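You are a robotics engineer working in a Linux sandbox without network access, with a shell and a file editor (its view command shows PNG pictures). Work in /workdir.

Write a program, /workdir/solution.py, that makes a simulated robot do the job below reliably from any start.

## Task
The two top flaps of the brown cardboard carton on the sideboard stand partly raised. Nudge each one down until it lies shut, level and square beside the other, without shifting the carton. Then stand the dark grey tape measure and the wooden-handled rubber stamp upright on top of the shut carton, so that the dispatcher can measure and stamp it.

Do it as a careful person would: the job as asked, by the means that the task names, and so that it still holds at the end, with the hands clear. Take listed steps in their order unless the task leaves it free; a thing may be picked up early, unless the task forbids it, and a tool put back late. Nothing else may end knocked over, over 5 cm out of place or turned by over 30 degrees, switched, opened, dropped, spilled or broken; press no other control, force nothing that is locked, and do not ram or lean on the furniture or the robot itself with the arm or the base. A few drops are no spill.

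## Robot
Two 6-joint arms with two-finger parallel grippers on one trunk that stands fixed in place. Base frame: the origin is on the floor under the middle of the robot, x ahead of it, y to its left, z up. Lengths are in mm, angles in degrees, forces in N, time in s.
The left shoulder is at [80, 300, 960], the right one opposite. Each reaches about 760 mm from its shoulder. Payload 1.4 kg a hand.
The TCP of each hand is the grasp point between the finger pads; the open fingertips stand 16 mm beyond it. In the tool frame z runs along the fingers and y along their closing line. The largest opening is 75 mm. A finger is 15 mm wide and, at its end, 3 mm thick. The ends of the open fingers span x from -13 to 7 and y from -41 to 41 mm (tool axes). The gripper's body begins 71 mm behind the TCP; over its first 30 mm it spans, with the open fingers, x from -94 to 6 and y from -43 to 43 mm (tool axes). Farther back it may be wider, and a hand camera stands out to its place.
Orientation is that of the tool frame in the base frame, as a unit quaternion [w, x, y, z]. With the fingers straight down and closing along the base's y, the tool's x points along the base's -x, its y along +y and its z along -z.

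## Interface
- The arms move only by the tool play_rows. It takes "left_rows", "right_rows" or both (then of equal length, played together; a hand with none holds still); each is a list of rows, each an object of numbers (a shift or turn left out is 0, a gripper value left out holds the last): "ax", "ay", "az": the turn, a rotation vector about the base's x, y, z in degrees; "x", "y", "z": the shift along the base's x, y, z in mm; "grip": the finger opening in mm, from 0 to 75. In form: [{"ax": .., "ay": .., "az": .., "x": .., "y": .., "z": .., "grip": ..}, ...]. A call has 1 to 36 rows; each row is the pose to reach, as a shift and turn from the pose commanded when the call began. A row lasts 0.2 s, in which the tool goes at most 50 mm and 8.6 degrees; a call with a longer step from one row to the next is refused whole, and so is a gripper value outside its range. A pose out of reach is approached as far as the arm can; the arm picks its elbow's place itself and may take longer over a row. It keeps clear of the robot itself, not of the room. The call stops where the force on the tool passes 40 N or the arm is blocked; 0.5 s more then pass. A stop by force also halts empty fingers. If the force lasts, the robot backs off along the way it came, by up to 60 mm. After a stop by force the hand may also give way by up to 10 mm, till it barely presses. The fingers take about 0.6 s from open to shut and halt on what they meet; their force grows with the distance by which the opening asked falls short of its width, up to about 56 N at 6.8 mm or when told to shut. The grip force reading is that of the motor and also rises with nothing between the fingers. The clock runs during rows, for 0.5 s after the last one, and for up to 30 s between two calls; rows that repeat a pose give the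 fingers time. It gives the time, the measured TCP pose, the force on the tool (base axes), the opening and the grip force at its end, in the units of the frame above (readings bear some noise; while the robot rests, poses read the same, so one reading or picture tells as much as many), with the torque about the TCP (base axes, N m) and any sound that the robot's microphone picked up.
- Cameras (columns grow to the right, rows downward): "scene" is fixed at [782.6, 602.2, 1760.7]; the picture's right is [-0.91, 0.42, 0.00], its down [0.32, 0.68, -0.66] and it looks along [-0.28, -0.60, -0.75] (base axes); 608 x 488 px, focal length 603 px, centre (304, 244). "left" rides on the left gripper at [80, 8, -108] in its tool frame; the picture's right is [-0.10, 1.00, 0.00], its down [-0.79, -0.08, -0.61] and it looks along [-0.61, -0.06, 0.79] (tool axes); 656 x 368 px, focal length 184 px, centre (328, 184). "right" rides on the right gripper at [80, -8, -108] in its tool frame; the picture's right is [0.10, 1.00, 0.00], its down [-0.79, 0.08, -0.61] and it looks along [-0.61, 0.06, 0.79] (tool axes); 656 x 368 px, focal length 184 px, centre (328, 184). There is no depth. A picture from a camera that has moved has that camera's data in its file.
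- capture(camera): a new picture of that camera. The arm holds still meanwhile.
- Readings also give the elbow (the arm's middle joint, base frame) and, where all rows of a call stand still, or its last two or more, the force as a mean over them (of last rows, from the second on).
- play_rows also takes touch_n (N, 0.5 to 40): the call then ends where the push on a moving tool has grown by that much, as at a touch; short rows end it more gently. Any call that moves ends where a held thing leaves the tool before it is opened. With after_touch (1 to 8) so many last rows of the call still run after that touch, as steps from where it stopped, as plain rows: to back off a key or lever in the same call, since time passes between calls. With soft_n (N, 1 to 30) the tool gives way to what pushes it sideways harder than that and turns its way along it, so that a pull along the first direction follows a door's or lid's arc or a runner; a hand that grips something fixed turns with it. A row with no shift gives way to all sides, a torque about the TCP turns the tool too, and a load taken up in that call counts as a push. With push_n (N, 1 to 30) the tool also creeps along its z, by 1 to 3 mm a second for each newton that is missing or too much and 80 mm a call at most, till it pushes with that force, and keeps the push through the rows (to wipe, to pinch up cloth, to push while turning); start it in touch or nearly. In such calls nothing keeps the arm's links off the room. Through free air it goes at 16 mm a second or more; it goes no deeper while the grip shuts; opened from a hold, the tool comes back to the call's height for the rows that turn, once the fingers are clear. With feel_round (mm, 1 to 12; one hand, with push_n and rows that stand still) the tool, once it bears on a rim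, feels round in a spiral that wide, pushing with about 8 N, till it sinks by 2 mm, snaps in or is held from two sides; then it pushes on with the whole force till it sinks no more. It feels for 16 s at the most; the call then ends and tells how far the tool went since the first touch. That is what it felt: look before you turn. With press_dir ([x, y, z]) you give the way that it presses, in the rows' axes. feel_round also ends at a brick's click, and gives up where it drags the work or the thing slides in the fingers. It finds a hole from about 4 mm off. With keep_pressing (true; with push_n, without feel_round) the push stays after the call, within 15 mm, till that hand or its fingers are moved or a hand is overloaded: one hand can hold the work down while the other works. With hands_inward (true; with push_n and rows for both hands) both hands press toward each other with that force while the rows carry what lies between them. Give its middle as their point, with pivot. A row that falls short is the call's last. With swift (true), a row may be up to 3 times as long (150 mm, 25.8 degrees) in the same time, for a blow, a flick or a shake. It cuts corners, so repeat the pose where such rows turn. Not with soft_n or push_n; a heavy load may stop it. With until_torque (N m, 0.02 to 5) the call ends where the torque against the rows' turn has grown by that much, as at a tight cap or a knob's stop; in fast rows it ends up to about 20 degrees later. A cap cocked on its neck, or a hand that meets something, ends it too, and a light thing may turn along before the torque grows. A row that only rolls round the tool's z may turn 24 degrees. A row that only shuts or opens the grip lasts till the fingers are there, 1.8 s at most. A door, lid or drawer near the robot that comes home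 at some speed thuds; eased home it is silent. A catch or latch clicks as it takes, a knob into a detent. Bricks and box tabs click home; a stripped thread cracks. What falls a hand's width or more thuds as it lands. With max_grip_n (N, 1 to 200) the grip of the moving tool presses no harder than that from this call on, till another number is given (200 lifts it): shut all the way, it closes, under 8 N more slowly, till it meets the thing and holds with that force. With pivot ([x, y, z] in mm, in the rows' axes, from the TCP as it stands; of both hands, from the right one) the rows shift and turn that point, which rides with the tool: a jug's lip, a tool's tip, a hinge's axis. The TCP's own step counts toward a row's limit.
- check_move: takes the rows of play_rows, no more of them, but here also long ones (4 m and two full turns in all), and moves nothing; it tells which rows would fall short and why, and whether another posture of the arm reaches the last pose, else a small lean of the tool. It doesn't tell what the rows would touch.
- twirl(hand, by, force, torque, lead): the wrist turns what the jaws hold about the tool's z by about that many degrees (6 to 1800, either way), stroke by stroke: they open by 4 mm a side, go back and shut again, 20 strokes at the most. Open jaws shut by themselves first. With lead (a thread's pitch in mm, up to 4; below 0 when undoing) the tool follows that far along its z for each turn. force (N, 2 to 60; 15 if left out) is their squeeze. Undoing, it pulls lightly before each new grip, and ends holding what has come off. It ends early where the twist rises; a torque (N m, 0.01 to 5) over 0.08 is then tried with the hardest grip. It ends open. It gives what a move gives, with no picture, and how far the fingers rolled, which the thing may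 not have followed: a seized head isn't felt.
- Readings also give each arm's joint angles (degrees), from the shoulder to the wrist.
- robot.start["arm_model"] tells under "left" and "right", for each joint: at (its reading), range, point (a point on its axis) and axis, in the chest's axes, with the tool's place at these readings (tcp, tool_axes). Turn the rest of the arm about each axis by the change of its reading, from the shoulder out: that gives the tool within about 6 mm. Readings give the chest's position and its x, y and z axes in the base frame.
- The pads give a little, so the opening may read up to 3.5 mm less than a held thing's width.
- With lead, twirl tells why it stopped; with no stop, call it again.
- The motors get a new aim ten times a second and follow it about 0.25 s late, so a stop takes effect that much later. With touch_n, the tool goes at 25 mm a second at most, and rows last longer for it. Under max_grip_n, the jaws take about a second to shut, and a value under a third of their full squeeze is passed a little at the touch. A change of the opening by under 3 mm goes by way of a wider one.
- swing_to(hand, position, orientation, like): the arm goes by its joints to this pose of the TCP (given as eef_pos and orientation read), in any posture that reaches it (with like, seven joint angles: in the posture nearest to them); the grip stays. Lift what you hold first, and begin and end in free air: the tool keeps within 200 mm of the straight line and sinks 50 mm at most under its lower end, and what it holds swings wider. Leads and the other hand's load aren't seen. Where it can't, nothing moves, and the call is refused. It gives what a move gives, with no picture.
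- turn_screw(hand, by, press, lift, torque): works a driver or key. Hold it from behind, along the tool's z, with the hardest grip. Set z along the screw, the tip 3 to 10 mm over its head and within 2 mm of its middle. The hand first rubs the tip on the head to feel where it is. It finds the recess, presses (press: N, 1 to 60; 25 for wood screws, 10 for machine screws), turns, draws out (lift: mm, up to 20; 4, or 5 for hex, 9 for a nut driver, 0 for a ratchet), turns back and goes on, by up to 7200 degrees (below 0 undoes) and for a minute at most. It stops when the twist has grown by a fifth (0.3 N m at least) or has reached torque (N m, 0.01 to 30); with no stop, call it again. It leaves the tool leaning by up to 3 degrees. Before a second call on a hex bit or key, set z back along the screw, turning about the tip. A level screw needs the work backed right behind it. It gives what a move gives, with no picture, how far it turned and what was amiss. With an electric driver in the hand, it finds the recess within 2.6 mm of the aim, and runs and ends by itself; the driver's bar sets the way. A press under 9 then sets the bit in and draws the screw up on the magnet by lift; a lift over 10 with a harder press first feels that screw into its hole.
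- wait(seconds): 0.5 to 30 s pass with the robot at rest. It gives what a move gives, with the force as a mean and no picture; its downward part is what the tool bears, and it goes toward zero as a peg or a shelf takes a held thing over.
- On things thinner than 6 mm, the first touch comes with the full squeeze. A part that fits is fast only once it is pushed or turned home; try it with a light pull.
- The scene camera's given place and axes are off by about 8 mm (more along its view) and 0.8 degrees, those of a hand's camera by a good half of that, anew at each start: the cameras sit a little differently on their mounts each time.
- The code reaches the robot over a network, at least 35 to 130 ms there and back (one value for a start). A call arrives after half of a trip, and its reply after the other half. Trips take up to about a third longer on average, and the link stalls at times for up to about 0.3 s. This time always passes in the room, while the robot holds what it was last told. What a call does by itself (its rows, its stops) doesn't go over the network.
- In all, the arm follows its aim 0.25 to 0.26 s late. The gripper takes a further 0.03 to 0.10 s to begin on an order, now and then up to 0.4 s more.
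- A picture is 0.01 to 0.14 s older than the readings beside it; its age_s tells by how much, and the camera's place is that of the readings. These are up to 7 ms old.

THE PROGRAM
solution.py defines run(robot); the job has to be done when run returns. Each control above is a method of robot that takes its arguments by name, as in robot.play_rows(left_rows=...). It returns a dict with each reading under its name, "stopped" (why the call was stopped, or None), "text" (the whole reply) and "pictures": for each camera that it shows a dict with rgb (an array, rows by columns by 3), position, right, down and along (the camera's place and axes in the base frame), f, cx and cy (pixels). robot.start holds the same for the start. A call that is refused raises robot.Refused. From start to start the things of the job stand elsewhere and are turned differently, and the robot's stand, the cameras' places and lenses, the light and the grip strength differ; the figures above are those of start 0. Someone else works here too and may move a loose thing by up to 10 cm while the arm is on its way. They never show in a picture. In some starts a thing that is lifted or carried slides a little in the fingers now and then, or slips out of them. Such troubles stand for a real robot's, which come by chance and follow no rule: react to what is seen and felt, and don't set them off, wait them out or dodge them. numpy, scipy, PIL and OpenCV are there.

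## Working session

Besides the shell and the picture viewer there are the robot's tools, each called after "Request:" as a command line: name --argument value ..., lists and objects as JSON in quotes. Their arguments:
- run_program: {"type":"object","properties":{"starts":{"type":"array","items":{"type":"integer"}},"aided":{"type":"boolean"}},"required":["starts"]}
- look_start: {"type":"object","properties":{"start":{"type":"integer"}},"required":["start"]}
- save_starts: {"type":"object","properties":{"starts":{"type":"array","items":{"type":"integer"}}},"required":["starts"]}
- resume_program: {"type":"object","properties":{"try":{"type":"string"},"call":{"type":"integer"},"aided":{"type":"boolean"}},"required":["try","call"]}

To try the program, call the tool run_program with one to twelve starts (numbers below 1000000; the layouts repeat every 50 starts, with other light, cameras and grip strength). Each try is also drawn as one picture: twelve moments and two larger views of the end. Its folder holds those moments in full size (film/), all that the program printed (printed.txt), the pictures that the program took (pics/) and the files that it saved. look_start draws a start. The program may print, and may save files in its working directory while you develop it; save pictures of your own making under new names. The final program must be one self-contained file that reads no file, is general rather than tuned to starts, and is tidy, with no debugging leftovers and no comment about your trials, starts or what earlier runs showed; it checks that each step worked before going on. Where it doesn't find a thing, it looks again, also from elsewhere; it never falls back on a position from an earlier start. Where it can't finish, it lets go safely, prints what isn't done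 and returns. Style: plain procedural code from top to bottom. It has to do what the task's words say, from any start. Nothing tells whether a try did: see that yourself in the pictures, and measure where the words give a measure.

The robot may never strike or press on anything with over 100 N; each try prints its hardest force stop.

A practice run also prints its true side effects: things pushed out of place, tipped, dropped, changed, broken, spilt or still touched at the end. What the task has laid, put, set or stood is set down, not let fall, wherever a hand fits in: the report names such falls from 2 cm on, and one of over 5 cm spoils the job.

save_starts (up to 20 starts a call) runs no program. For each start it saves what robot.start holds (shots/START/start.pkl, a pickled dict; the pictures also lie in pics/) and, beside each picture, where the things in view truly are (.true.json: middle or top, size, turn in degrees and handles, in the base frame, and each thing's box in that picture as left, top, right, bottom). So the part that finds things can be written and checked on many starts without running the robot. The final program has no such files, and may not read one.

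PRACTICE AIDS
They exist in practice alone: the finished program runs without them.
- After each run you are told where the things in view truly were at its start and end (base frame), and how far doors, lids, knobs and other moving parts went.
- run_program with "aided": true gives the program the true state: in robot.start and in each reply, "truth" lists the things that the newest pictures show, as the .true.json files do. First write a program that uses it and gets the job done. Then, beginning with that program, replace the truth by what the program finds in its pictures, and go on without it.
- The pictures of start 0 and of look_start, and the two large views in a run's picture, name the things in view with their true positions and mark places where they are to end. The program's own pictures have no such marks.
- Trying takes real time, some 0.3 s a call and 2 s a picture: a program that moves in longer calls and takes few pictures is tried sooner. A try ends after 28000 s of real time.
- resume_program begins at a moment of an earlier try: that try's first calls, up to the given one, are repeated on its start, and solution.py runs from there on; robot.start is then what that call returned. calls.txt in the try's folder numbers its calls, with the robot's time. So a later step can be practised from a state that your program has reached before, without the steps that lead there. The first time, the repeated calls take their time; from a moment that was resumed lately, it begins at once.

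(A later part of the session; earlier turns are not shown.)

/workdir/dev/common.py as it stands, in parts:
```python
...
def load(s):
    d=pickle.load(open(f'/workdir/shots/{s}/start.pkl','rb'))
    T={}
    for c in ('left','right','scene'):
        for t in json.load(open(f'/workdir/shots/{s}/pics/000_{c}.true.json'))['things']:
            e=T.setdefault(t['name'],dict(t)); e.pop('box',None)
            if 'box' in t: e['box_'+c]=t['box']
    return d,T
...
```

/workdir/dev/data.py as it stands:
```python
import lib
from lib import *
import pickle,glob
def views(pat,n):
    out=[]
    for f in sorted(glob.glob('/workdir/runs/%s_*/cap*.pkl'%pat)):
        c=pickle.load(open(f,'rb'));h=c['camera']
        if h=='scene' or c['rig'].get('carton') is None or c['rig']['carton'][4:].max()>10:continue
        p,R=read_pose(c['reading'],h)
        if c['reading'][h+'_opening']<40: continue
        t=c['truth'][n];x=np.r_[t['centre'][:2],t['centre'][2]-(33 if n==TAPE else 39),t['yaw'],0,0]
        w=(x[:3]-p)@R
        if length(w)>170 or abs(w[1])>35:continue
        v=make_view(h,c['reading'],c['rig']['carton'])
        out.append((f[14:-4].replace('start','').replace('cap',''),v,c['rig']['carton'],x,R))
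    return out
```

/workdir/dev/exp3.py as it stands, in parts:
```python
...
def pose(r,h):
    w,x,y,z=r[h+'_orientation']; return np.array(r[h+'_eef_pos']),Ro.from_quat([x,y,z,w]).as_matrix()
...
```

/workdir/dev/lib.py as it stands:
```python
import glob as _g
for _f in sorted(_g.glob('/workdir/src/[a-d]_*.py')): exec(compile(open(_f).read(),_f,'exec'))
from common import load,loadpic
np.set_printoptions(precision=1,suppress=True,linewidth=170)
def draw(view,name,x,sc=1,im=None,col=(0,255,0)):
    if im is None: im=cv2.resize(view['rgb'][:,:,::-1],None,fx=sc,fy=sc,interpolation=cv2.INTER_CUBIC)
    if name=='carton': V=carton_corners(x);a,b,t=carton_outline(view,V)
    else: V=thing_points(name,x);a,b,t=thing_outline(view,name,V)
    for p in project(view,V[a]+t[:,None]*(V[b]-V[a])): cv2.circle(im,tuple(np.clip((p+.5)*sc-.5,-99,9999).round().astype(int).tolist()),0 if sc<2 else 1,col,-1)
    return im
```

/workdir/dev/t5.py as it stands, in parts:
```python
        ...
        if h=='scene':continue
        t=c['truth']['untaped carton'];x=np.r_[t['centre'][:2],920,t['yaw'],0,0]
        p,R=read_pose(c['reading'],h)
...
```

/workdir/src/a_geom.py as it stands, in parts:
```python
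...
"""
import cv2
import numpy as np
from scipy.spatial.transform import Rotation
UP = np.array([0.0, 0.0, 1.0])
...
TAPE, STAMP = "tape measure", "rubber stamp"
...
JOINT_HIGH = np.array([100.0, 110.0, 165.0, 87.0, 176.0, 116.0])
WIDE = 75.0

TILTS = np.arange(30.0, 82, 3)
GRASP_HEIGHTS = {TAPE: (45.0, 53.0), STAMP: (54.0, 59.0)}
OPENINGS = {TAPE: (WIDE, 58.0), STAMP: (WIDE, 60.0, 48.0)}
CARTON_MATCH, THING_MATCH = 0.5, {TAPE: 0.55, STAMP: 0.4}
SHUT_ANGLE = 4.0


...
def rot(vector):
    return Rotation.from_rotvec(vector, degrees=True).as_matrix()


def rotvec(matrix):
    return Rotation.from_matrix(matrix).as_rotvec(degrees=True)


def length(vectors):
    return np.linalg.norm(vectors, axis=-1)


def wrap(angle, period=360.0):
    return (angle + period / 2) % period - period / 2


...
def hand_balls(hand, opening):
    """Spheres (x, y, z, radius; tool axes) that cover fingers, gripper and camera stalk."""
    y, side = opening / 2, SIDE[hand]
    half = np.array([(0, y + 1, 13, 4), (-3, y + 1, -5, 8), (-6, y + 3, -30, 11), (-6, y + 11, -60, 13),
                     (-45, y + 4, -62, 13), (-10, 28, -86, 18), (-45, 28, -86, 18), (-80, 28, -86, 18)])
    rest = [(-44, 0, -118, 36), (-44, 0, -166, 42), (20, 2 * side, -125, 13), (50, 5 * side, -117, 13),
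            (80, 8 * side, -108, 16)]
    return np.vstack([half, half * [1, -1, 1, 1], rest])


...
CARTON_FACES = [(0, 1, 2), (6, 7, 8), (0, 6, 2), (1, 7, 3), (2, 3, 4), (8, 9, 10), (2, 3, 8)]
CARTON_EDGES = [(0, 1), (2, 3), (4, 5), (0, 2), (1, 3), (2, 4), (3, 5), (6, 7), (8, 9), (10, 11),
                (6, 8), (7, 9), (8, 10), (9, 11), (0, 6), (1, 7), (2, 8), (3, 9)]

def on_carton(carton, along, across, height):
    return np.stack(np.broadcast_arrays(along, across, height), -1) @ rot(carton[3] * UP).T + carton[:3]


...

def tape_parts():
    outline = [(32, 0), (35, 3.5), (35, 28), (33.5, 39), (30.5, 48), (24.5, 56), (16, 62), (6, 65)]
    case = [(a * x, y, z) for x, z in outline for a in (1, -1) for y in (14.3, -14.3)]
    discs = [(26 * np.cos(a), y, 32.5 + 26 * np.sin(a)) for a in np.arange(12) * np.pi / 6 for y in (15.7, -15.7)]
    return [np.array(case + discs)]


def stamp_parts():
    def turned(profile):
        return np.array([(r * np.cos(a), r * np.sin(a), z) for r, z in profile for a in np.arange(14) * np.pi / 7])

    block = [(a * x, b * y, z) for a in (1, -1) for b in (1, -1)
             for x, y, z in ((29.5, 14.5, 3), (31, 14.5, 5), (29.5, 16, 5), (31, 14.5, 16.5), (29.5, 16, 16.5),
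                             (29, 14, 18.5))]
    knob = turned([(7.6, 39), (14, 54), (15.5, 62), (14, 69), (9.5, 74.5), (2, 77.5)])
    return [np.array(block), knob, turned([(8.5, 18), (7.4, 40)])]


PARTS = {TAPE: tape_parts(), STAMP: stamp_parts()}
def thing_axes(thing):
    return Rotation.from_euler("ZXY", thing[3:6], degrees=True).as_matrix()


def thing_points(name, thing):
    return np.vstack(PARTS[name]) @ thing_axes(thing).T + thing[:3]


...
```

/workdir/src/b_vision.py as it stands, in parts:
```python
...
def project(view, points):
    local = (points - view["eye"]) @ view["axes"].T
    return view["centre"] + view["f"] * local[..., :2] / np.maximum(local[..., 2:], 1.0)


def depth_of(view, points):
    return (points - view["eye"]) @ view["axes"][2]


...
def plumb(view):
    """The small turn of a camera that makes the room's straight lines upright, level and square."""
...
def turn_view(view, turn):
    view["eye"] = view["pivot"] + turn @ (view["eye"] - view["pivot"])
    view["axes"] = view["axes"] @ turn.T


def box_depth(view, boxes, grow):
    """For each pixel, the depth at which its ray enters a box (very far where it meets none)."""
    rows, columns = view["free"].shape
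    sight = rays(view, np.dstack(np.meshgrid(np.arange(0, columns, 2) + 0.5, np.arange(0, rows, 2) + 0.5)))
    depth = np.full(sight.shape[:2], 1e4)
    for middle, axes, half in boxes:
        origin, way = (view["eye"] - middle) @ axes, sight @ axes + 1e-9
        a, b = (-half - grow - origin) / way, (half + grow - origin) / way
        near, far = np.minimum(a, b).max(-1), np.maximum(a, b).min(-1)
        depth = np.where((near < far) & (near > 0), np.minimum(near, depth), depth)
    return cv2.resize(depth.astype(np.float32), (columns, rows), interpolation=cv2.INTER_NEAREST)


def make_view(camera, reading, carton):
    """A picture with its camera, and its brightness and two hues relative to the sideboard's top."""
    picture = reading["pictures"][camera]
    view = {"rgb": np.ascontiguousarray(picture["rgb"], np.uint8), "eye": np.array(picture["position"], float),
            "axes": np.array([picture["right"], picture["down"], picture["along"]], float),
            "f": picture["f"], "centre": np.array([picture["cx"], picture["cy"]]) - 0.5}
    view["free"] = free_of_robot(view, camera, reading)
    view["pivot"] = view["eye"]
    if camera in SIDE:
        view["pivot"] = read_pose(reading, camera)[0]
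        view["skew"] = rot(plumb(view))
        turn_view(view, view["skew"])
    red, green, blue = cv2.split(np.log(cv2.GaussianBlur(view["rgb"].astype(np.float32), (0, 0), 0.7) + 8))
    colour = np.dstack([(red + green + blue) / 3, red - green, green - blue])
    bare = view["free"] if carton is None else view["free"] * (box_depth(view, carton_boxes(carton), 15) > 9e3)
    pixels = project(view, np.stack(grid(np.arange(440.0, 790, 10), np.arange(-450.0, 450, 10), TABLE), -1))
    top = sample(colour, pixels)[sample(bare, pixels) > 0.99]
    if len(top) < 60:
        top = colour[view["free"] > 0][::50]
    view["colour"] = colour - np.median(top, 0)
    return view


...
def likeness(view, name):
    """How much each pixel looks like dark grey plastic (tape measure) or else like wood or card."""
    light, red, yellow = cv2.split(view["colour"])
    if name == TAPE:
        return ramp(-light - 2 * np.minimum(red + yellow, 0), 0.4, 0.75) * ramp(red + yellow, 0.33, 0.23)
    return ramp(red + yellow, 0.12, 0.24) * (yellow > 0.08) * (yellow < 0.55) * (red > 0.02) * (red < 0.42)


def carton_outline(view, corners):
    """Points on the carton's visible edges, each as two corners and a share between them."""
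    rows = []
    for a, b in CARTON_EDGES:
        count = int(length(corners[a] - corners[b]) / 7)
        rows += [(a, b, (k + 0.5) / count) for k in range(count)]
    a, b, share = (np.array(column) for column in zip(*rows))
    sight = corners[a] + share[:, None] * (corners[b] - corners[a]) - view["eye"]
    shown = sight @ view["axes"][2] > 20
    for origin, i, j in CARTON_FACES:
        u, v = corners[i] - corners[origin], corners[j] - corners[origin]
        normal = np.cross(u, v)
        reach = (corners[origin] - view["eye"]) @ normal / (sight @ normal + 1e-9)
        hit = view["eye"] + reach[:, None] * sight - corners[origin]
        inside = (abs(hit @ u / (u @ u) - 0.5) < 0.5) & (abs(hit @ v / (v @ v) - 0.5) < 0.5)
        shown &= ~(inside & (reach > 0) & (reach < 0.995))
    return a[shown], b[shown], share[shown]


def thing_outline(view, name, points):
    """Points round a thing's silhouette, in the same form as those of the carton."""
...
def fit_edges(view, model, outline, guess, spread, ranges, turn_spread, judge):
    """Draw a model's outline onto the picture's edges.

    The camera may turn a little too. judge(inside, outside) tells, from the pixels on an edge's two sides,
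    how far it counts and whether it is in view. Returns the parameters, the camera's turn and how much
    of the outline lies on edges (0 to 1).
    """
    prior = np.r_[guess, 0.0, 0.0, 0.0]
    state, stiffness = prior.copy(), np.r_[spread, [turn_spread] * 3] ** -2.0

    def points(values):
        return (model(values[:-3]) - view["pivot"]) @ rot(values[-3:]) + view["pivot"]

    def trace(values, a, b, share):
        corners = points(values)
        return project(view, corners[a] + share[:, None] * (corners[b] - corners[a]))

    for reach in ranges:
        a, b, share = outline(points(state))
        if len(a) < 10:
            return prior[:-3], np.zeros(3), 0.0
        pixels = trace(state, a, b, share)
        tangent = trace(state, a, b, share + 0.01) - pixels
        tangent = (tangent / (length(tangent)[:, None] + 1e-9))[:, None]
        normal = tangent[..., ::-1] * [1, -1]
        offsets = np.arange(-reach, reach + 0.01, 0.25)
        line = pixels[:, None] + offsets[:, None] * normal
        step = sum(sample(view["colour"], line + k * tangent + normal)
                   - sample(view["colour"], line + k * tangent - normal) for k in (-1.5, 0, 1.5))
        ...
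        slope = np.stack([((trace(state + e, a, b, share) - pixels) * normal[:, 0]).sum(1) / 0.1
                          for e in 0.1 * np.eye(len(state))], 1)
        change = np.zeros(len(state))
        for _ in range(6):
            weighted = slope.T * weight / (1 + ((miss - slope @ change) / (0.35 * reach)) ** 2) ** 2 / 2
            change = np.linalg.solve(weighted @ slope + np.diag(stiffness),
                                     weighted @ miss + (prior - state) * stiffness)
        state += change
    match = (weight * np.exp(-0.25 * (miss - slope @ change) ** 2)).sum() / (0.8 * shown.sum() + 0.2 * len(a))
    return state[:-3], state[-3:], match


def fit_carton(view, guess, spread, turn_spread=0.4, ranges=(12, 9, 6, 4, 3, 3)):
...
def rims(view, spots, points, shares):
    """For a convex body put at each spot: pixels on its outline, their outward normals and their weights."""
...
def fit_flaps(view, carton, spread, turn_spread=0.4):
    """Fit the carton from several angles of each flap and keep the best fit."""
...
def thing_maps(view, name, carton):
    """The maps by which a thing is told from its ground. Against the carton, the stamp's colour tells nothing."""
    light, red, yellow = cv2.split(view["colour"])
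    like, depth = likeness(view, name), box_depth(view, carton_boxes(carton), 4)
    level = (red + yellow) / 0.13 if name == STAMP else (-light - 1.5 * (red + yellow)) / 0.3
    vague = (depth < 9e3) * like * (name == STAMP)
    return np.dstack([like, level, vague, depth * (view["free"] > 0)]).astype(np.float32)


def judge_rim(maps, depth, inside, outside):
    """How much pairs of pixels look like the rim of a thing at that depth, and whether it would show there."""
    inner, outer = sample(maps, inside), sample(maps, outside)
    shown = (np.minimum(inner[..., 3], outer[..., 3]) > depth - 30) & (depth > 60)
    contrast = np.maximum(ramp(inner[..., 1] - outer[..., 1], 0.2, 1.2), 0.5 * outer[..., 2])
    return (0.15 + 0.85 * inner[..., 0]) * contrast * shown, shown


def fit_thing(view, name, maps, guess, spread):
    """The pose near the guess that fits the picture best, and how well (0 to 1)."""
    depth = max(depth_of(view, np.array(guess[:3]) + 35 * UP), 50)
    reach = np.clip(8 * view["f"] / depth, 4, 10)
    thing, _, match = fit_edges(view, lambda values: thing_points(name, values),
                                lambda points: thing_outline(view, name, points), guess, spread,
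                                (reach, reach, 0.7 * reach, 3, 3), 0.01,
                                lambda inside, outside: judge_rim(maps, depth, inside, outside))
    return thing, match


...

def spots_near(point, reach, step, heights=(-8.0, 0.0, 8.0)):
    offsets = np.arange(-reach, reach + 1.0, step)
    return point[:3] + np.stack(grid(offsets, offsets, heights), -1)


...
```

```bash
cd /workdir/dev; python3 - <<'EOF'
import re
p='/workdir/src/a_geom.py';s=open(p).read()
a=s.index('def tape_parts');b=s.index('def stamp_parts')
s=s[:a]+'''def tape_parts():
    case = []
    for inset, y in ((0.0, 11.5), (3.0, 14.3)):
        outline = [(31.5, inset), (34.5 - inset, 3)]
        outline += [((34.5 - inset) * np.cos(a), 31.5 + (33.5 - inset) * np.sin(a)) for a in np.arange(6) * np.pi / 11]
        case += [(a * x, b * y, z) for x, z in outline for a in (1, -1) for b in (1, -1)]
    discs = [(26 * np.cos(a), y, 34.5 + 26 * np.sin(a)) for a in np.arange(12) * np.pi / 6 for y in (16, -16)]
    return [np.array(case + discs)]


'''+s[b:]
open(p,'w').write(s)
EOF
cat > t9.py <<'EOF'
from data import *
for n in PARTS:
  E=[]
  for f,v,c,x,R in views('00[67]',n):
    t=pickle.load(open('/workdir/runs/'+f.replace('_','_start').replace('/','/cap')+'.pkl','rb'))['truth']['untaped carton']
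    ct=np.r_[t['centre'][:2],920,t['yaw'],0,0]
    y,_,q=fit_carton(v,np.r_[c[:4],0,0],[8,8,8,1,.1,.1],ranges=(16,12,9,6,4,3,3))
    z,m=fit_thing(v,n,thing_maps(v,n,y),x+np.r_[y[:3]-ct[:3],0,0,0],[8,8,8,3,.3,.3])
    H=rot(UP*np.degrees(np.arctan2(R[1,2],R[0,2])))
    e=(z[:3]-x[:3]-(y[:3]-ct[:3]))@H;E.append(e)
    if f[4:6] in('1/','2/','7/','4/'):print(f,(y[:3]-ct[:3])@H,'%.1f %.2f'%(wrap(y[3]-ct[3],180),q),e,'%.2f'%m)
  print(n,np.median(E,0),np.std(E,0))
EOF
python3 t9.py
```

```text
007_1/007 [-2.  -0.8  4.7] 0.5 0.79 [-9.9 -1.1  2.3] 0.84
007_1/009 [-1.8 -0.2  4.8] 0.6 0.80 [-9.9 -1.4  2.2] 0.83
007_1/011 [-4.6  1.1 -0.1] -0.6 0.68 [-4.  -1.   3.4] 0.69
007_1/012 [-4.8 -2.9  0. ] -1.0 0.72 [0.7 3.5 1.1] 0.59
007_1/013 [-2.5 -3.8  2.2] 0.1 0.74 [-3.7  6.   3.1] 0.94
007_1/014 [-1.1 -1.8  2.4] -1.0 0.86 [-5.6  3.5  2. ] 0.89
007_1/015 [-2.3  0.   1.4] -0.2 0.80 [-8.1  4.1  4.4] 0.80
007_1/016 [1.5 3.7 0.1] -1.3 0.67 [-5.5 -1.9  1.2] 0.70
007_1/018 [3.3 2.3 1. ] 0.3 0.73 [-6.8 -2.3  1.1] 0.77
007_2/007 [5.9 1.  0. ] 0.9 0.00 [-11.   -5.4   6.3] 0.78
007_2/008 [5.8 1.5 0. ] 0.9 0.00 [-7.5 -6.5  5. ] 0.77
007_2/009 [5.8 1.7 0. ] 0.9 0.00 [-5.7 -7.3  5.1] 0.79
007_2/010 [-6.9 -8.5 10. ] 0.9 0.88 [-9.2  1.7  4.5] 0.75
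007_2/011 [-4.  -7.6  9.1] 0.7 0.79 [-2.8  1.7  1.4] 0.71
007_2/012 [-20.2 -21.9   8.1] 0.4 0.78 [9.5 3.3 3.1] 0.14
007_2/013 [-7.2 -8.9  9. ] 0.9 0.89 [-4.3  2.4  2.9] 0.88
007_2/014 [-14.4 -18.1   6.6] 0.5 0.75 [8.2 4.4 3.4] 0.18
007_2/015 [2.5 1.3 7.4] 1.2 0.72 [-9.8 -5.5  2.7] 0.78
007_2/017 [-6.9 -9.4  8.9] 0.9 0.87 [-2.6  3.   2. ] 0.89
007_2/018 [-4.  -8.8  9.7] 0.6 0.86 [-4.9  3.1  1.1] 0.83
007_2/019 [-2.8 -5.9  9.6] 0.9 0.85 [-4.9  2.3  0.5] 0.81
007_2/021 [ 1.9 -4.4  9.5] 0.7 0.66 [-10.3   0.4   1.4] 0.71
007_4/007 [-2.8 -9.1 19.4] 0.2 0.79 [-2.9  2.6  1.8] 0.90
007_4/008 [ -5.  -10.9  21.1] 0.1 0.80 [-4.4  1.6  2.1] 0.80
007_4/009 [ 6.8 -1.6  7.9] 0.1 0.38 [ 2.5 -8.   2.4] 0.46
007_4/010 [ 3.1 -7.4 18.6] 0.2 0.73 [-9.5 -1.9  4. ] 0.79
007_4/011 [ 6.1 -3.2 17.8] 0.3 0.70 [-12.8  -4.2   4.3] 0.78
007_4/012 [ 9.2 -0.8 -8.3] 0.2 0.31 [-13.   -6.5  10.8] 0.24
007_4/016 [-4.3 -0.1 15.7] 0.3 0.83 [-1.4 -0.   1.9] 0.57
007_4/017 [-10.    1.3   8.5] 0.3 0.54 [ 0. -0.  0.] 0.00
007_7/007 [ 6.4 -0.4 10.6] -0.5 0.80 [-8.1  0.3  1. ] 0.84
007_7/008 [6.  2.5 8.9] -0.3 0.77 [-6.8  0.1  0.8] 0.78
007_7/009 [4.9 3.3 9.4] -0.2 0.70 [-3.6 -0.4  0.3] 0.77
007_7/010 [ 3.7  4.9 11.3] -0.3 0.71 [-6.5 -0.9  1.3] 0.73
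007_7/011 [ 2.4  0.2 13.3] 0.3 0.80 [-6.9 -0.7  1.3] 0.72
007_7/012 [ 4.6  4.5 10.5] -0.4 0.71 [-6.9 -0.8  1. ] 0.74
007_7/013 [-1.3 -2.1  6.5] -0.8 0.49 [-2.7  2.7  6.6] 0.77
007_7/014 [ 0.9 -4.   1.3] -1.5 0.42 [-4.1  3.3  4.9] 0.42
tape measure [-4.9  0.4  2.2] [5.5 3.5 3.5]
007_1/019 [-11.8   8.    6.8] -0.4 0.73 [12.3 -9.7  0.9] 0.84
007_1/020 [ 1.1 -8.4  9.4] -0.2 0.83 [ 2.4  7.  -0.2] 0.74
007_1/021 [-0.5 -2.9 10.1] -0.9 0.75 [0.4 4.6 0.5] 0.65
007_1/023 [-3.2 -1.6 14.3] 0.0 0.74 [ 4.   0.4 -6.1] 0.66
007_2/022 [ 3.  -0.6 -4.9] -0.8 0.78 [ 7.7 -1.8 -7.2] 0.87
007_2/023 [ 0.9 -0.5 -5.2] 0.5 0.66 [10.6 -2.3 -5.3] 0.80
007_2/024 [ 1.1 -0.5 -5.6] 0.8 0.60 [ 7.6 -2.4 -3. ] 0.67
007_2/026 [ 3.5  3.9 -4.5] 0.5 0.68 [ 3.2 -0.6 -5.8] 0.64
007_4/016 [-4.3 -0.1 15.7] 0.3 0.83 [ 6.1 -1.3 -1.1] 0.46
007_4/017 [-10.    1.3   8.5] 0.3 0.54 [ 5.8 -4.1  5.3] 0.41
007_7/017 [  6.   -3.8 -10.5] 0.3 0.82 [ 7.9  0.  -4.7] 0.78
007_7/018 [  5.4  -2.5 -10.8] 0.0 0.82 [ 4.9  0.9 -2.5] 0.74
007_7/019 [  4.2  -2.3 -10.7] -0.3 0.79 [ 4.9  0.9 -1.5] 0.67
007_7/021 [ 7.3  0.  -9.7] 0.1 0.63 [ 3.  -0.4 -4.2] 0.66
rubber stamp [ 5.1 -0.9 -2.2] [6.  3.4 4.5]
```

```bash
cd /workdir/dev; cat > t10.py <<'EOF'
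from data import *
import sys
ims=[]
for f in sys.argv[1:]:
    c=pickle.load(open('/workdir/runs/'+f.replace('_','_start').replace('/','/cap')+'.pkl','rb'))
    x=c['rig']['carton'];v=make_view(c['camera'],c['reading'],x)
    y,r,q=fit_carton(v,np.r_[x[:4],0,0],[8,8,8,1,.1,.1],ranges=(16,12,9,6,4,3,3))
    im=draw(v,'carton',y,2);im=draw(v,'carton',x,2,im,(0,0,255));im[cv2.resize(v['free'],None,fx=2,fy=2)<.5]//=2
    print(f,y-x,r,q,rotvec(v['skew']));ims.append(cv2.resize(im,None,fx=.55,fy=.55,interpolation=cv2.INTER_AREA))
cv2.imwrite('g.png',np.vstack([np.hstack(ims[i:i+2]) for i in range(0,len(ims),2)]))
EOF
python3 t10.py 007_2/012 007_1/019 007_2/007 007_4/009 007_4/012 007_7/014
```

```text
007_2/012 [-10.  -26.1   8.1  -0.6   0.9   1.5] [ 0.  -0.1 -0.2] 0.7787989541246316 [ 1.7  3.4 -2.6]
007_1/019 [-6.5  4.6  6.8  0.6 -0.1  0. ] [0.1 0.2 0. ] 0.7337393113637761 [-0.9  2.2  1.7]
007_2/007 [0.  0.  0.  0.  0.8 1.5] [0. 0. 0.] 0.0 [ 0.1 -0.8 -3.1]
007_4/009 [-1.3 -6.7  7.9  0.1 -2.2  3.9] [-0.1  0.1  0. ] 0.37869883926000625 [2.3 3.8 0.5]
007_4/012 [ 2.5 -7.1 -8.3  0.2 -2.2  3.9] [-0.  -0.   0.1] 0.3057816173302315 [2.1 3.  0.6]
007_7/014 [-3.8 -0.2  1.3  0.   1.7 -0.9] [ 0.  0. -0.] 0.4227038548606624 [ 0.6  0.9 -0.3]
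```

View /workdir/dev/g.png

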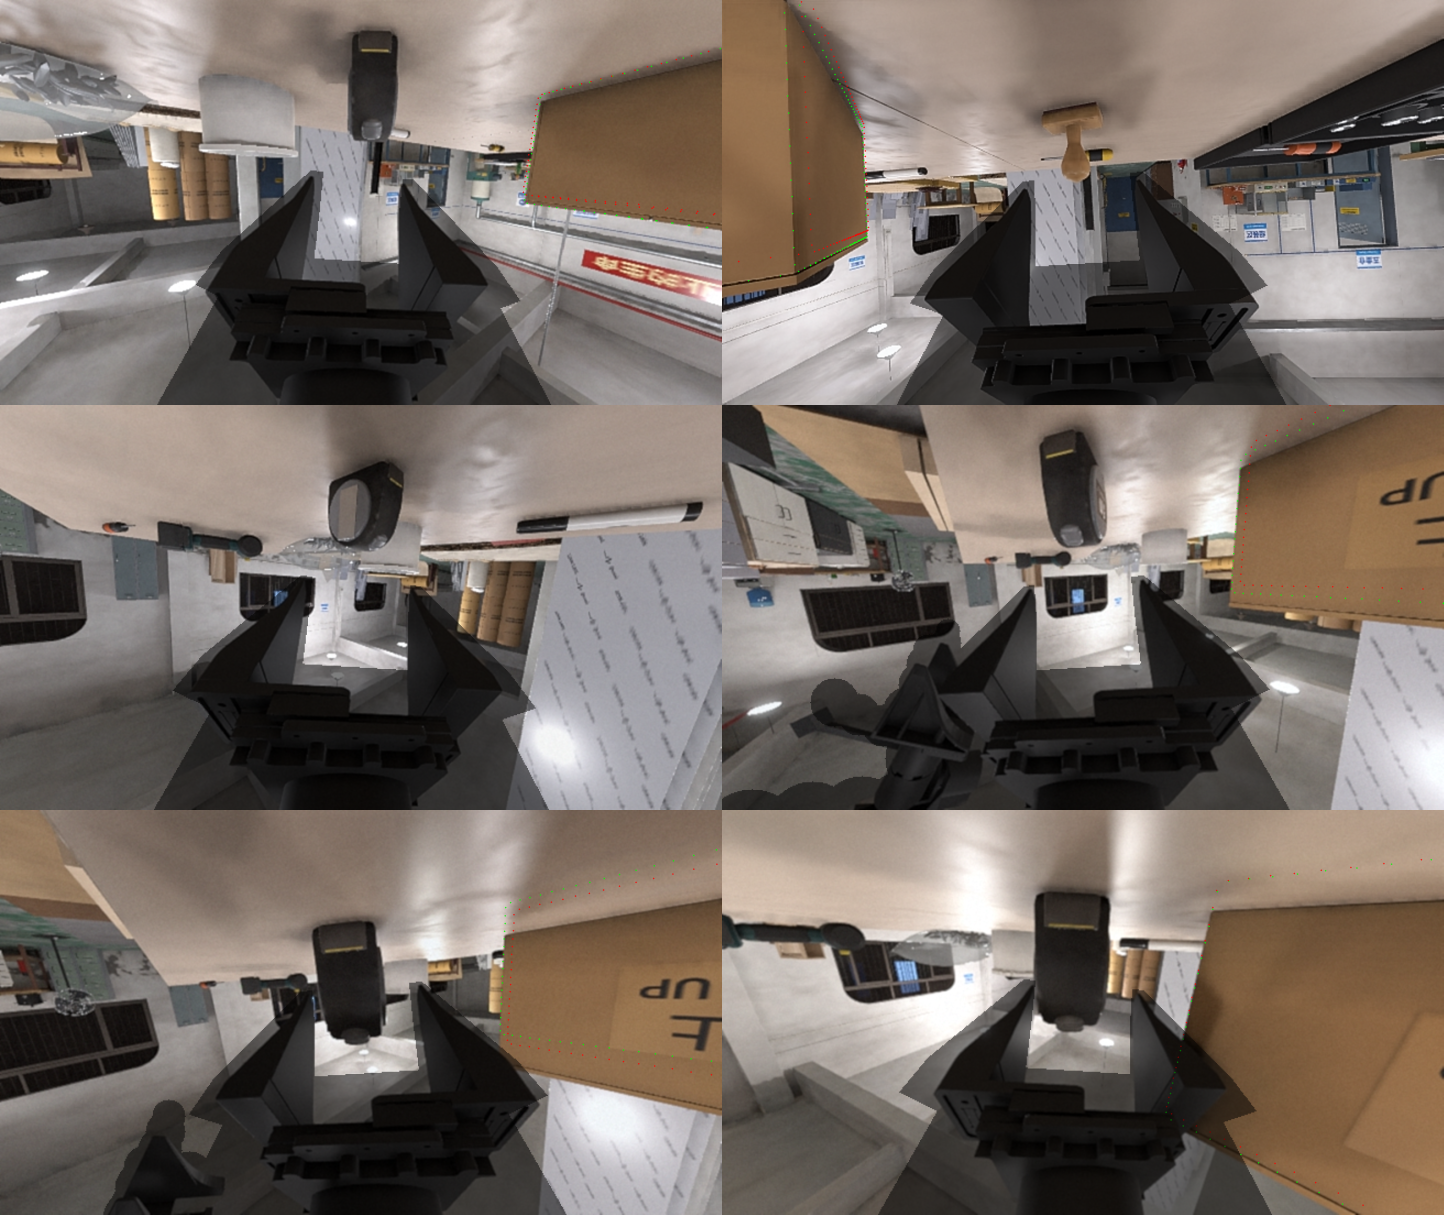

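```bash
cd /workdir; python3 - <<'EOF'
def sub(p,a,b):
    s=open(p).read();assert s.count(a)==1,(p,a,s.count(a));open(p,'w').write(s.replace(a,b))
def between(p,a,b,new):
    s=open(p).read();i=s.index(a);j=s.index(b,i) if b else len(s);open(p,'w').write(s[:i]+new+s[j:])
A,B,C,D=['src/'+n for n in('a_geom.py','b_vision.py','c_motion.py','d_job.py')]
between(A,'def tape_parts','PARTS = ','''def tape_parts():
    case = []
    for inset, y in ((0.0, 12.0), (3.0, 14.7)):
        outline = [(32.5, inset), (35.5 - inset, 3)]
        outline += [((35.5 - inset) * np.cos(a), 32.5 + (34.5 - inset) * np.sin(a)) for a in np.arange(6) * np.pi / 11]
        case += [(a * x, b * y, z) for x, z in outline for a in (1, -1) for b in (1, -1)]
    discs = [(26.5 * np.cos(a), y, 35.5 + 26.5 * np.sin(a)) for a in np.arange(12) * np.pi / 6 for y in (16.3, -16.3)]
    return [np.array(case + discs)]


def stamp_parts():
    def turned(profile):
        return np.array([(r * np.cos(a), r * np.sin(a), z) for r, z in profile for a in np.arange(14) * np.pi / 7])

    corner = (28.7, 13.3, 3), (30.2, 13.3, 5), (28.7, 14.8, 5), (30.2, 13.3, 16), (28.7, 14.8, 16), (28.2, 12.8, 18)
    block = [(a * x, b * y, z) for a in (1, -1) for b in (1, -1) for x, y, z in corner]
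    knob = turned([(7.5, 40), (13.7, 54), (15.2, 63), (13.7, 68.5), (8, 74), (2, 76.5)])
    return [np.array(block), knob, turned([(7.8, 18), (7.3, 41)])]


''')
between(A,'    half = np.array([(0, y + 1','    rest = ','''    half = np.array([(0, y + 1, 13, 4), (-3, y + 1, -3, 8), (-4, y + 2, -17, 10), (-5, y + 4, -31, 12),
                     (-4, y + 9, -46, 12), (-4, y + 13, -61, 13), (-45, y + 4, -62, 13),
                     (-10, 28, -86, 18), (-45, 28, -86, 18), (-80, 28, -86, 18)])
''')
sub(A,'''OPENINGS = {TAPE: (WIDE, 58.0), STAMP: (WIDE, 60.0, 48.0)}
''','''OPENINGS = (WIDE, 60.0, 48.0)
''')
sub(A,'WIDE = 75.0\n','WIDE = 75.0\nSAG = 18.0\n')

# vision
sub(B,'''        view["skew"] = rot(plumb(view))
        turn_view(view, view["skew"])
''','''        view["skew"] = rot(plumb(view))
        turn_view(view, view["skew"])
''')
sub(B,'''def box_depth''','''def shift_view(view, shift):
    view["eye"], view["pivot"] = view["eye"] + shift, view["pivot"] + shift


def box_depth''')
sub(B,'''    for a, b in CARTON_EDGES:
        count = int(length(corners[a] - corners[b]) / 7)
''','''    for a, b in CARTON_EDGES + [(a, b) for a, b in FLAP_ENDS if corners[b, 2] - corners[a, 2] > 7]:
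        count = int(length(corners[a] - corners[b]) / 7)
''')
between(A,'CARTON_EDGES = ','\n\ndef on_carton','''CARTON_EDGES = [(0, 1), (2, 3), (4, 5), (0, 2), (1, 3), (6, 7), (8, 9), (10, 11), (6, 8), (7, 9),
                (0, 6), (1, 7), (2, 8), (3, 9)]
FLAP_ENDS = [(2, 4), (3, 5), (8, 10), (9, 11)]
''')
EOF
grep -n "fit_carton\|fit_flaps\|fit_edges\|search_carton" src/*.py
```

```text
src/b_vision.py:163:def fit_edges(view, model, outline, guess, spread, ranges, turn_spread, judge):
src/b_vision.py:211:def fit_carton(view, guess, spread, turn_spread=0.4, ranges=(12, 9, 6, 4, 3, 3)):
src/b_vision.py:216:    return fit_edges(view, carton_corners, lambda corners: carton_outline(view, corners), guess, spread, ranges,
src/b_vision.py:232:def fit_flaps(view, carton, spread, turn_spread=0.4):
src/b_vision.py:234:    best = fit_carton(view, carton, spread, turn_spread)
src/b_vision.py:239:            best = max(best, fit_carton(view, guess, spread, turn_spread), key=lambda fit: fit[2])
src/b_vision.py:243:def search_carton(view, flaps, turn_spread=0.4):
src/b_vision.py:244:    """Look for the carton all over the sideboard; gives the same as fit_edges."""
src/b_vision.py:252:    fits = [fit_carton(view, guess, [50, 50, 6, 20, 8, 8], turn_spread, (14, 12, 9, 6, 4, 3))
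src/b_vision.py:254:    return fit_flaps(view, max(fits, key=lambda fit: fit[2])[0], [50, 50, 6, 20, 10, 10], turn_spread)
src/b_vision.py:278:    thing, _, match = fit_edges(view, lambda values: thing_points(name, values),
src/d_job.py:30:    seen, turn, match = search_carton(scene, [30.0, 30.0])
src/d_job.py:40:            carton, _, quality = search_carton(view, [30.0, 30.0])
src/d_job.py:42:            carton, _, quality = fit_carton(view, rig["carton"], [12, 12, 5, 0.7, 2, 2], ranges=(14, 12, 9, 6, 4, 3, 3))
src/d_job.py:48:    seen, turn, match = max((seen, turn, match), fit_flaps(scene, rig["carton"], [30, 30, 6, 3, 10, 10]),
src/d_job.py:63:    carton, _, match = fit_flaps(view, before, [10, 10, 0.1, 3, 10, 10], 0.01)
src/d_job.py:65:        other, _, quality = search_carton(view, before[4:], 0.01)
```

```bash
cd /workdir; cat > dev/ed.py <<'EOF'
def sub(p,a,b):
    s=open(p).read();assert s.count(a)==1,(p,a,s.count(a));open(p,'w').write(s.replace(a,b))
def between(p,a,b,new):
    s=open(p).read();i=s.index(a);j=s.index(b,i) if b else len(s);open(p,'w').write(s[:i]+new+s[j:])
A,B,C,D=['/workdir/src/'+n for n in('a_geom.py','b_vision.py','c_motion.py','d_job.py')]
EOF
cd dev; python3 - <<'EOF'
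from ed import *
sub(A,'import cv2\n','from collections import namedtuple\n\nimport cv2\n')
sub(A,'SHUT_ANGLE = 4.0\n','SHUT_ANGLE = 6.0\n\nFit = namedtuple("Fit", "pose turn match support")\n')
sub(B,'''    how far it counts and whether it is in view. Returns the parameters, the camera's turn and how much
    of the outline lies on edges (0 to 1).
''','''    how far it counts and whether it is in view. The fit's match is the share of the outline that lies
    on edges, and its support is by how many points these outnumber the others.
''')
sub(B,'return prior[:-3], np.zeros(3), 0.0','return Fit(prior[:-3], np.zeros(3), 0.0, 0.0)')
between(B,'    match = (weight * np.exp','\n\ndef fit_carton','''    hits = (weight * np.exp(-0.25 * (miss - slope @ change) ** 2)).sum()
    return Fit(state[:-3], state[-3:], hits / (0.8 * shown.sum() + 0.2 * len(a)), 2 * hits - shown.sum())
''')
sub(B,'def fit_carton(view','''def best_of(fits):
    return max(fits, key=lambda fit: fit.match)


def fit_carton(view''')
between(B,'def fit_flaps','def search_carton','''def fit_flaps(view, carton, spread, turn_spread=0.4):
    """Fit the carton with each flap shut and raised by several angles, and keep the fit with most support."""
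    for flap in (4, 5):
        fits = []
        for angle in (0, 12, 24, 36, 55):
            guess = np.array(carton, float)
            guess[flap] = angle
            fit = fit_carton(view, guess, np.r_[spread, np.where(guess[4:] > SHUT_ANGLE, 10, 0.01)], turn_spread)
            if angle == 0 or fit.pose[flap] > SHUT_ANGLE:
                fits.append(fit)
        best = max(fits, key=lambda fit: fit.support)
        carton = best.pose
    return best


''')
sub(B,'''    """Look for the carton all over the sideboard; gives the same as fit_edges."""''','''    """Look for the carton all over the sideboard."""''')
sub(B,'fit_flaps(view, max(fits, key=lambda fit: fit[2])[0], [50, 50, 6, 20, 10, 10], turn_spread)','fit_flaps(view, best_of(fits).pose, [50, 50, 6, 20], turn_spread)')
between(B,'def fit_thing','def spots_near','''def fit_thing(view, name, maps, guess):
    depth = max(depth_of(view, np.array(guess[:3]) + 35 * UP), 50)
    reach = np.clip(8 * view["f"] / depth, 4, 10)
    return fit_edges(view, lambda values: thing_points(name, values), lambda points: thing_outline(view, name, points),
                     guess, [12, 12, 5, 20, 1, 1], (reach, reach, 0.7 * reach, 3, 3), 0.01,
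                     lambda inside, outside: judge_rim(maps, depth, inside, outside))


def search_thing(view, name, carton, spots, guesses=()):
    """Fit a thing at the likeliest of the spots for each yaw, then nearer and farther, and keep the best fit."""
    maps, guesses = thing_maps(view, name, carton), list(guesses)
    for yaw in range(0, 180, 15):
        score = 0.0
        for part in PARTS[name][:2]:
            rim, out, weight = rims(view, spots, part @ rot(yaw * UP).T, (0.25, 0.75))
            depth = depth_of(view, spots + part.mean(0))[:, None]
            out *= 5 * view["f"] / np.maximum(depth, 50)[..., None]
            likely, shown = judge_rim(maps, depth, rim - out, rim + out)
            score += ((likely + 0.3 * ~shown) * weight).sum(1)
        guesses.append([*spots[score.argmax()], yaw, 0, 0])
    best = best_of(fit_thing(view, name, maps, guess) for guess in guesses)
    ends = best.pose[:3] + np.outer([0, 70], thing_axes(best.pose)[:, 2])
    guesses = [best.pose + np.r_[zoom * (end - view["eye"]), yaw, 0, 0]
               for end in ends for zoom in (-0.12, 0.06) for yaw in (-12, 12)]
    return best_of([best] + [fit_thing(view, name, maps, guess) for guess in guesses])


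''')
EOF
sed -i 's/y,m=search_thing(v,n,c\[.rig.\]\[.carton.\],spots_near(x+rng.normal(0,4,3),40,4))/y,_,m,_=search_thing(v,n,c["rig"]["carton"],spots_near(x+rng.normal(0,4,3),40,4,(-8,0,8,16)))/; s/if length(p-x)>170 or .*:continue/if length(p-x)>170 or abs((x-p)@R[:,1])>35:continue/' t6.py; python3 t6.py 007
```

```text
tape measure 87 mean [-1.9 -0.8  6.2 -0.   0.8] sd [9.  7.8 7.2 6.2 0.1] max [36.1 56.  20.7 32.   1. ] min match 0.04
rubber stamp 45 mean [ 1.5 -0.9  2.   1.6  0.7] sd [5.8 2.6 9.2 8.2 0.1] max [15.   6.8 15.7 54.4  0.9] min match 0.48
[11.7, 3.0, 1.5, 1.4, 1.4, 1.4, 1.4, 1.4, 1.4, 1.3, 1.2, 1.2, 1.2, 1.2, 1.2, 1.2, 1.2, 1.1, 1.1, 1.1, 1.1, 1.1, 1.1, 1.1] 68.4249050617218
```

View /workdir/dev/g.png

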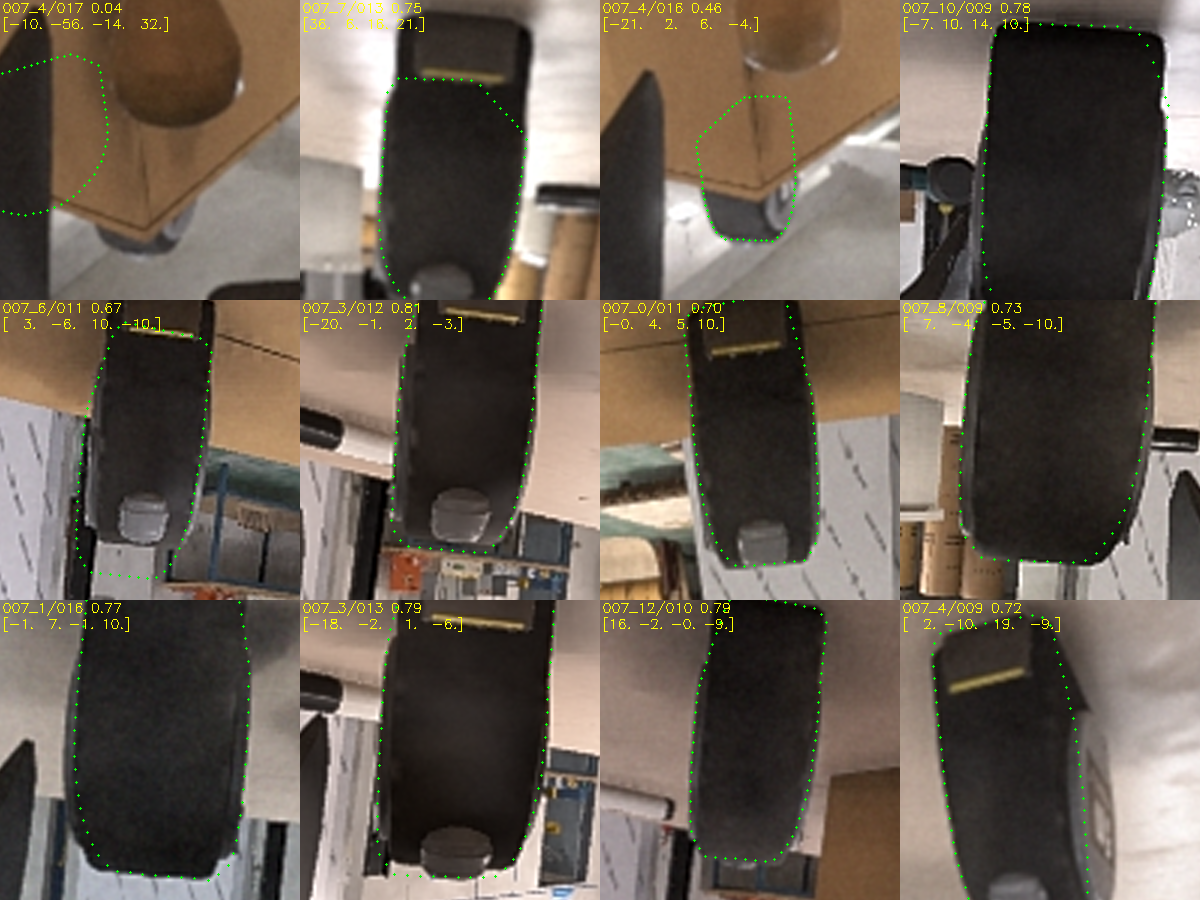

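```bash
cd /workdir/dev; python3 - <<'EOF'
from ed import *
sub(B,'''    vague = (depth < 9e3) * like * (name == STAMP)
''','''    if name == TAPE:
        like, level = (cv2.morphologyEx(plane, cv2.MORPH_CLOSE, np.ones((5, 5))) for plane in (like, level))
    vague = (depth < 9e3) * like * (name == STAMP)
''')
between(A,'def tape_parts','def stamp_parts','''def tape_parts():
    case = []
    for inset, y in ((0.0, 11.5), (2.5, 14.0)):
        outline = [(32.0, inset), (34.5 - inset, 2.5)]
        outline += [((34.5 - inset) * np.cos(a), 32.0 + (33.5 - inset) * np.sin(a)) for a in np.arange(6) * np.pi / 11]
        case += [(a * x, b * y, z) for x, z in outline for a in (1, -1) for b in (1, -1)]
    discs = [(26 * np.cos(a), y, 35 + 26 * np.sin(a)) for a in np.arange(12) * np.pi / 6 for y in (15.3, -15.3)]
    clip = [(x, 17.5, z) for x in (-10, 10) for z in (16, 58)]
    hook_and_button = [(x, b * y, z) for x, y, z in ((37, 9, 0), (37, 9, 11), (14, 4, 66.5)) for b in (1, -1)]
    return [np.array(case + discs + clip + hook_and_button)]


''')
sub(B,'for zoom in (-0.12, 0.06) for yaw in (-12, 12)]','for zoom in (-0.12, 0.06) for yaw in (-8, 8, 172, 188)]')
EOF
sed -i 's/        v=make_view(h,c\[.reading.\],c\[.rig.\]\[.carton.\])/        if x[2]>p[2]: continue\n&/' t6.py; python3 t6.py 007
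```

```text
tape measure 85 mean [-4.4  0.3  8.2  0.5  0.8] sd [11.3  5.5  7.6  6.1  0.1] max [37.1 17.2 22.3 20.8  0.9] min match 0.61
rubber stamp 45 mean [ 1.5 -0.9  2.   1.5  0.7] sd [5.9 2.6 9.3 7.7 0.1] max [14.9  6.9 15.7 51.5  0.9] min match 0.48
[3.0, 2.7, 2.7, 2.1, 1.7, 1.6, 1.6, 1.6, 1.6, 1.6, 1.5, 1.5, 1.5, 1.4, 1.4, 1.3, 1.3, 1.2, 1.2, 1.2, 1.2, 1.2, 1.2, 1.2] 82.41293573379517
```

View /workdir/dev/g.png

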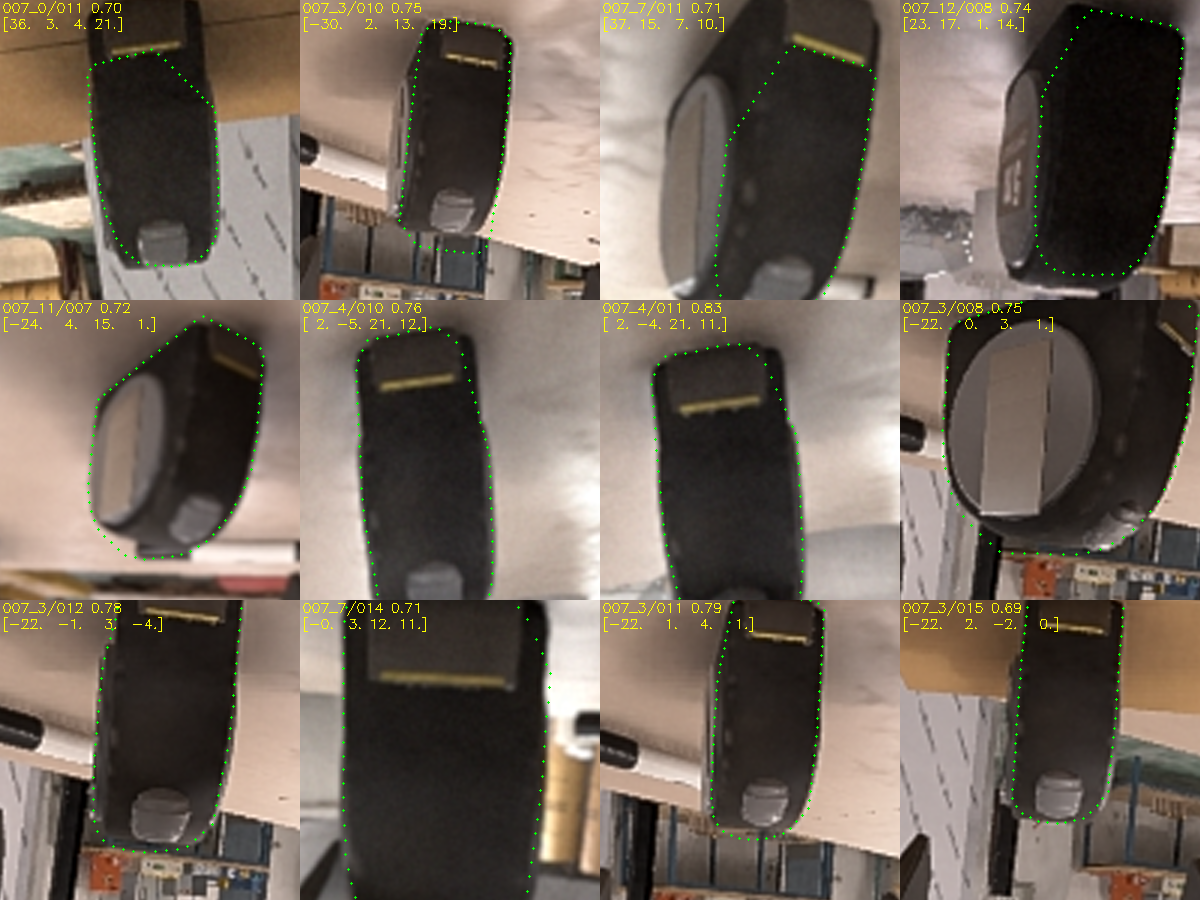

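```bash
cd /workdir/dev; python3 - <<'EOF'
from ed import *
between(A,'def tape_parts','def stamp_parts','''def tape_parts():
    case = []
    for inset, y in ((0.0, 12.0), (3.0, 14.7)):
        outline = [(32.5, inset), (35.5 - inset, 3)]
        outline += [((35.5 - inset) * np.cos(a), 32.5 + (34.5 - inset) * np.sin(a)) for a in np.arange(6) * np.pi / 11]
        case += [(a * x, b * y, z) for x, z in outline for a in (1, -1) for b in (1, -1)]
    discs = [(26.5 * np.cos(a), y, 35.5 + 26.5 * np.sin(a)) for a in np.arange(12) * np.pi / 6 for y in (16.3, -16.3)]
    return [np.array(case + discs)]


''')
sub(B,'for zoom in (-0.12, 0.06) for yaw in (-8, 8, 172, 188)]','for zoom in (-0.12, 0.06) for yaw in (-12, 12)]')
EOF
cat > t11.py <<'EOF'
from data import *
import sys
ims=[]
for f in sys.argv[1:]:
    c=pickle.load(open('/workdir/runs/'+f.replace('_','_start').replace('/','/cap')+'.pkl','rb'))
    x=c['rig']['carton'];v=make_view(c['camera'],c['reading'],x);n=TAPE
    t=c['truth'][n];y=np.r_[t['centre'][:2],t['centre'][2]-33,t['yaw'],0,0]
    m=thing_maps(v,n,x)
    print(f,[(fit.pose[:4]-y[:4],round(fit.match,2)) for fit in (fit_thing(v,n,m,y+[0,0,dz,0,0,0]) for dz in (0,6,12))])
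    u=project(v,y[:3]+35*UP).astype(int)
    cut=lambda a:cv2.resize(np.pad(a,((60,60),(60,60))+((0,0),)*(a.ndim-2))[u[1]:u[1]+120,u[0]+10:u[0]+110],None,fx=2.5,fy=2.5,interpolation=0)
    g=lambda a:cv2.cvtColor((np.clip(a,0,1)*255).astype(np.uint8),cv2.COLOR_GRAY2BGR)
    ims.append(np.vstack([cut(v['rgb'][:,:,::-1]),cut(g(m[...,0])),cut(g((m[...,1]+2)/9))]))
cv2.imwrite('g.png',np.hstack(ims))
EOF
python3 t11.py 007_0/011 007_3/010 007_7/011 007_12/008 007_7/013
```

```text
007_0/011 [(array([-11.7,   5.1,   6.3,   1.1]), np.float64(0.72)), (array([-12.4,   5.2,   6.6,   0.6]), np.float64(0.71)), (array([-13.4,   5.4,   6.7,   0.5]), np.float64(0.71))]
007_3/010 [(array([ -7.9, -12.5,   4.2,   6.6]), np.float64(0.73)), (array([6.2, 5.7, 7.8, 1.6]), np.float64(0.69)), (array([ 2.6,  1.2, 10. ,  2.7]), np.float64(0.66))]
007_7/011 [(array([ 1.1, -0.1, 11.7, -0.5]), np.float64(0.71)), (array([ 0.6, -0.2, 12. , -0.3]), np.float64(0.72)), (array([-0.7, -0.3, 12.8,  0.1]), np.float64(0.72))]
007_12/008 [(array([-0.3,  7.2,  5.4, 10.9]), np.float64(0.56)), (array([9.9, 1.5, 5.8, 7.2]), np.float64(0.74)), (array([11.9, -0. ,  7.2,  5.7]), np.float64(0.7))]
007_7/013 [(array([ 1.3,  2.7,  3.2, 11.3]), np.float64(0.48)), (array([ 1.7,  0.3, 11.6,  2.5]), np.float64(0.71)), (array([ 1.2,  0.3, 11.8,  2.3]), np.float64(0.72))]
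```

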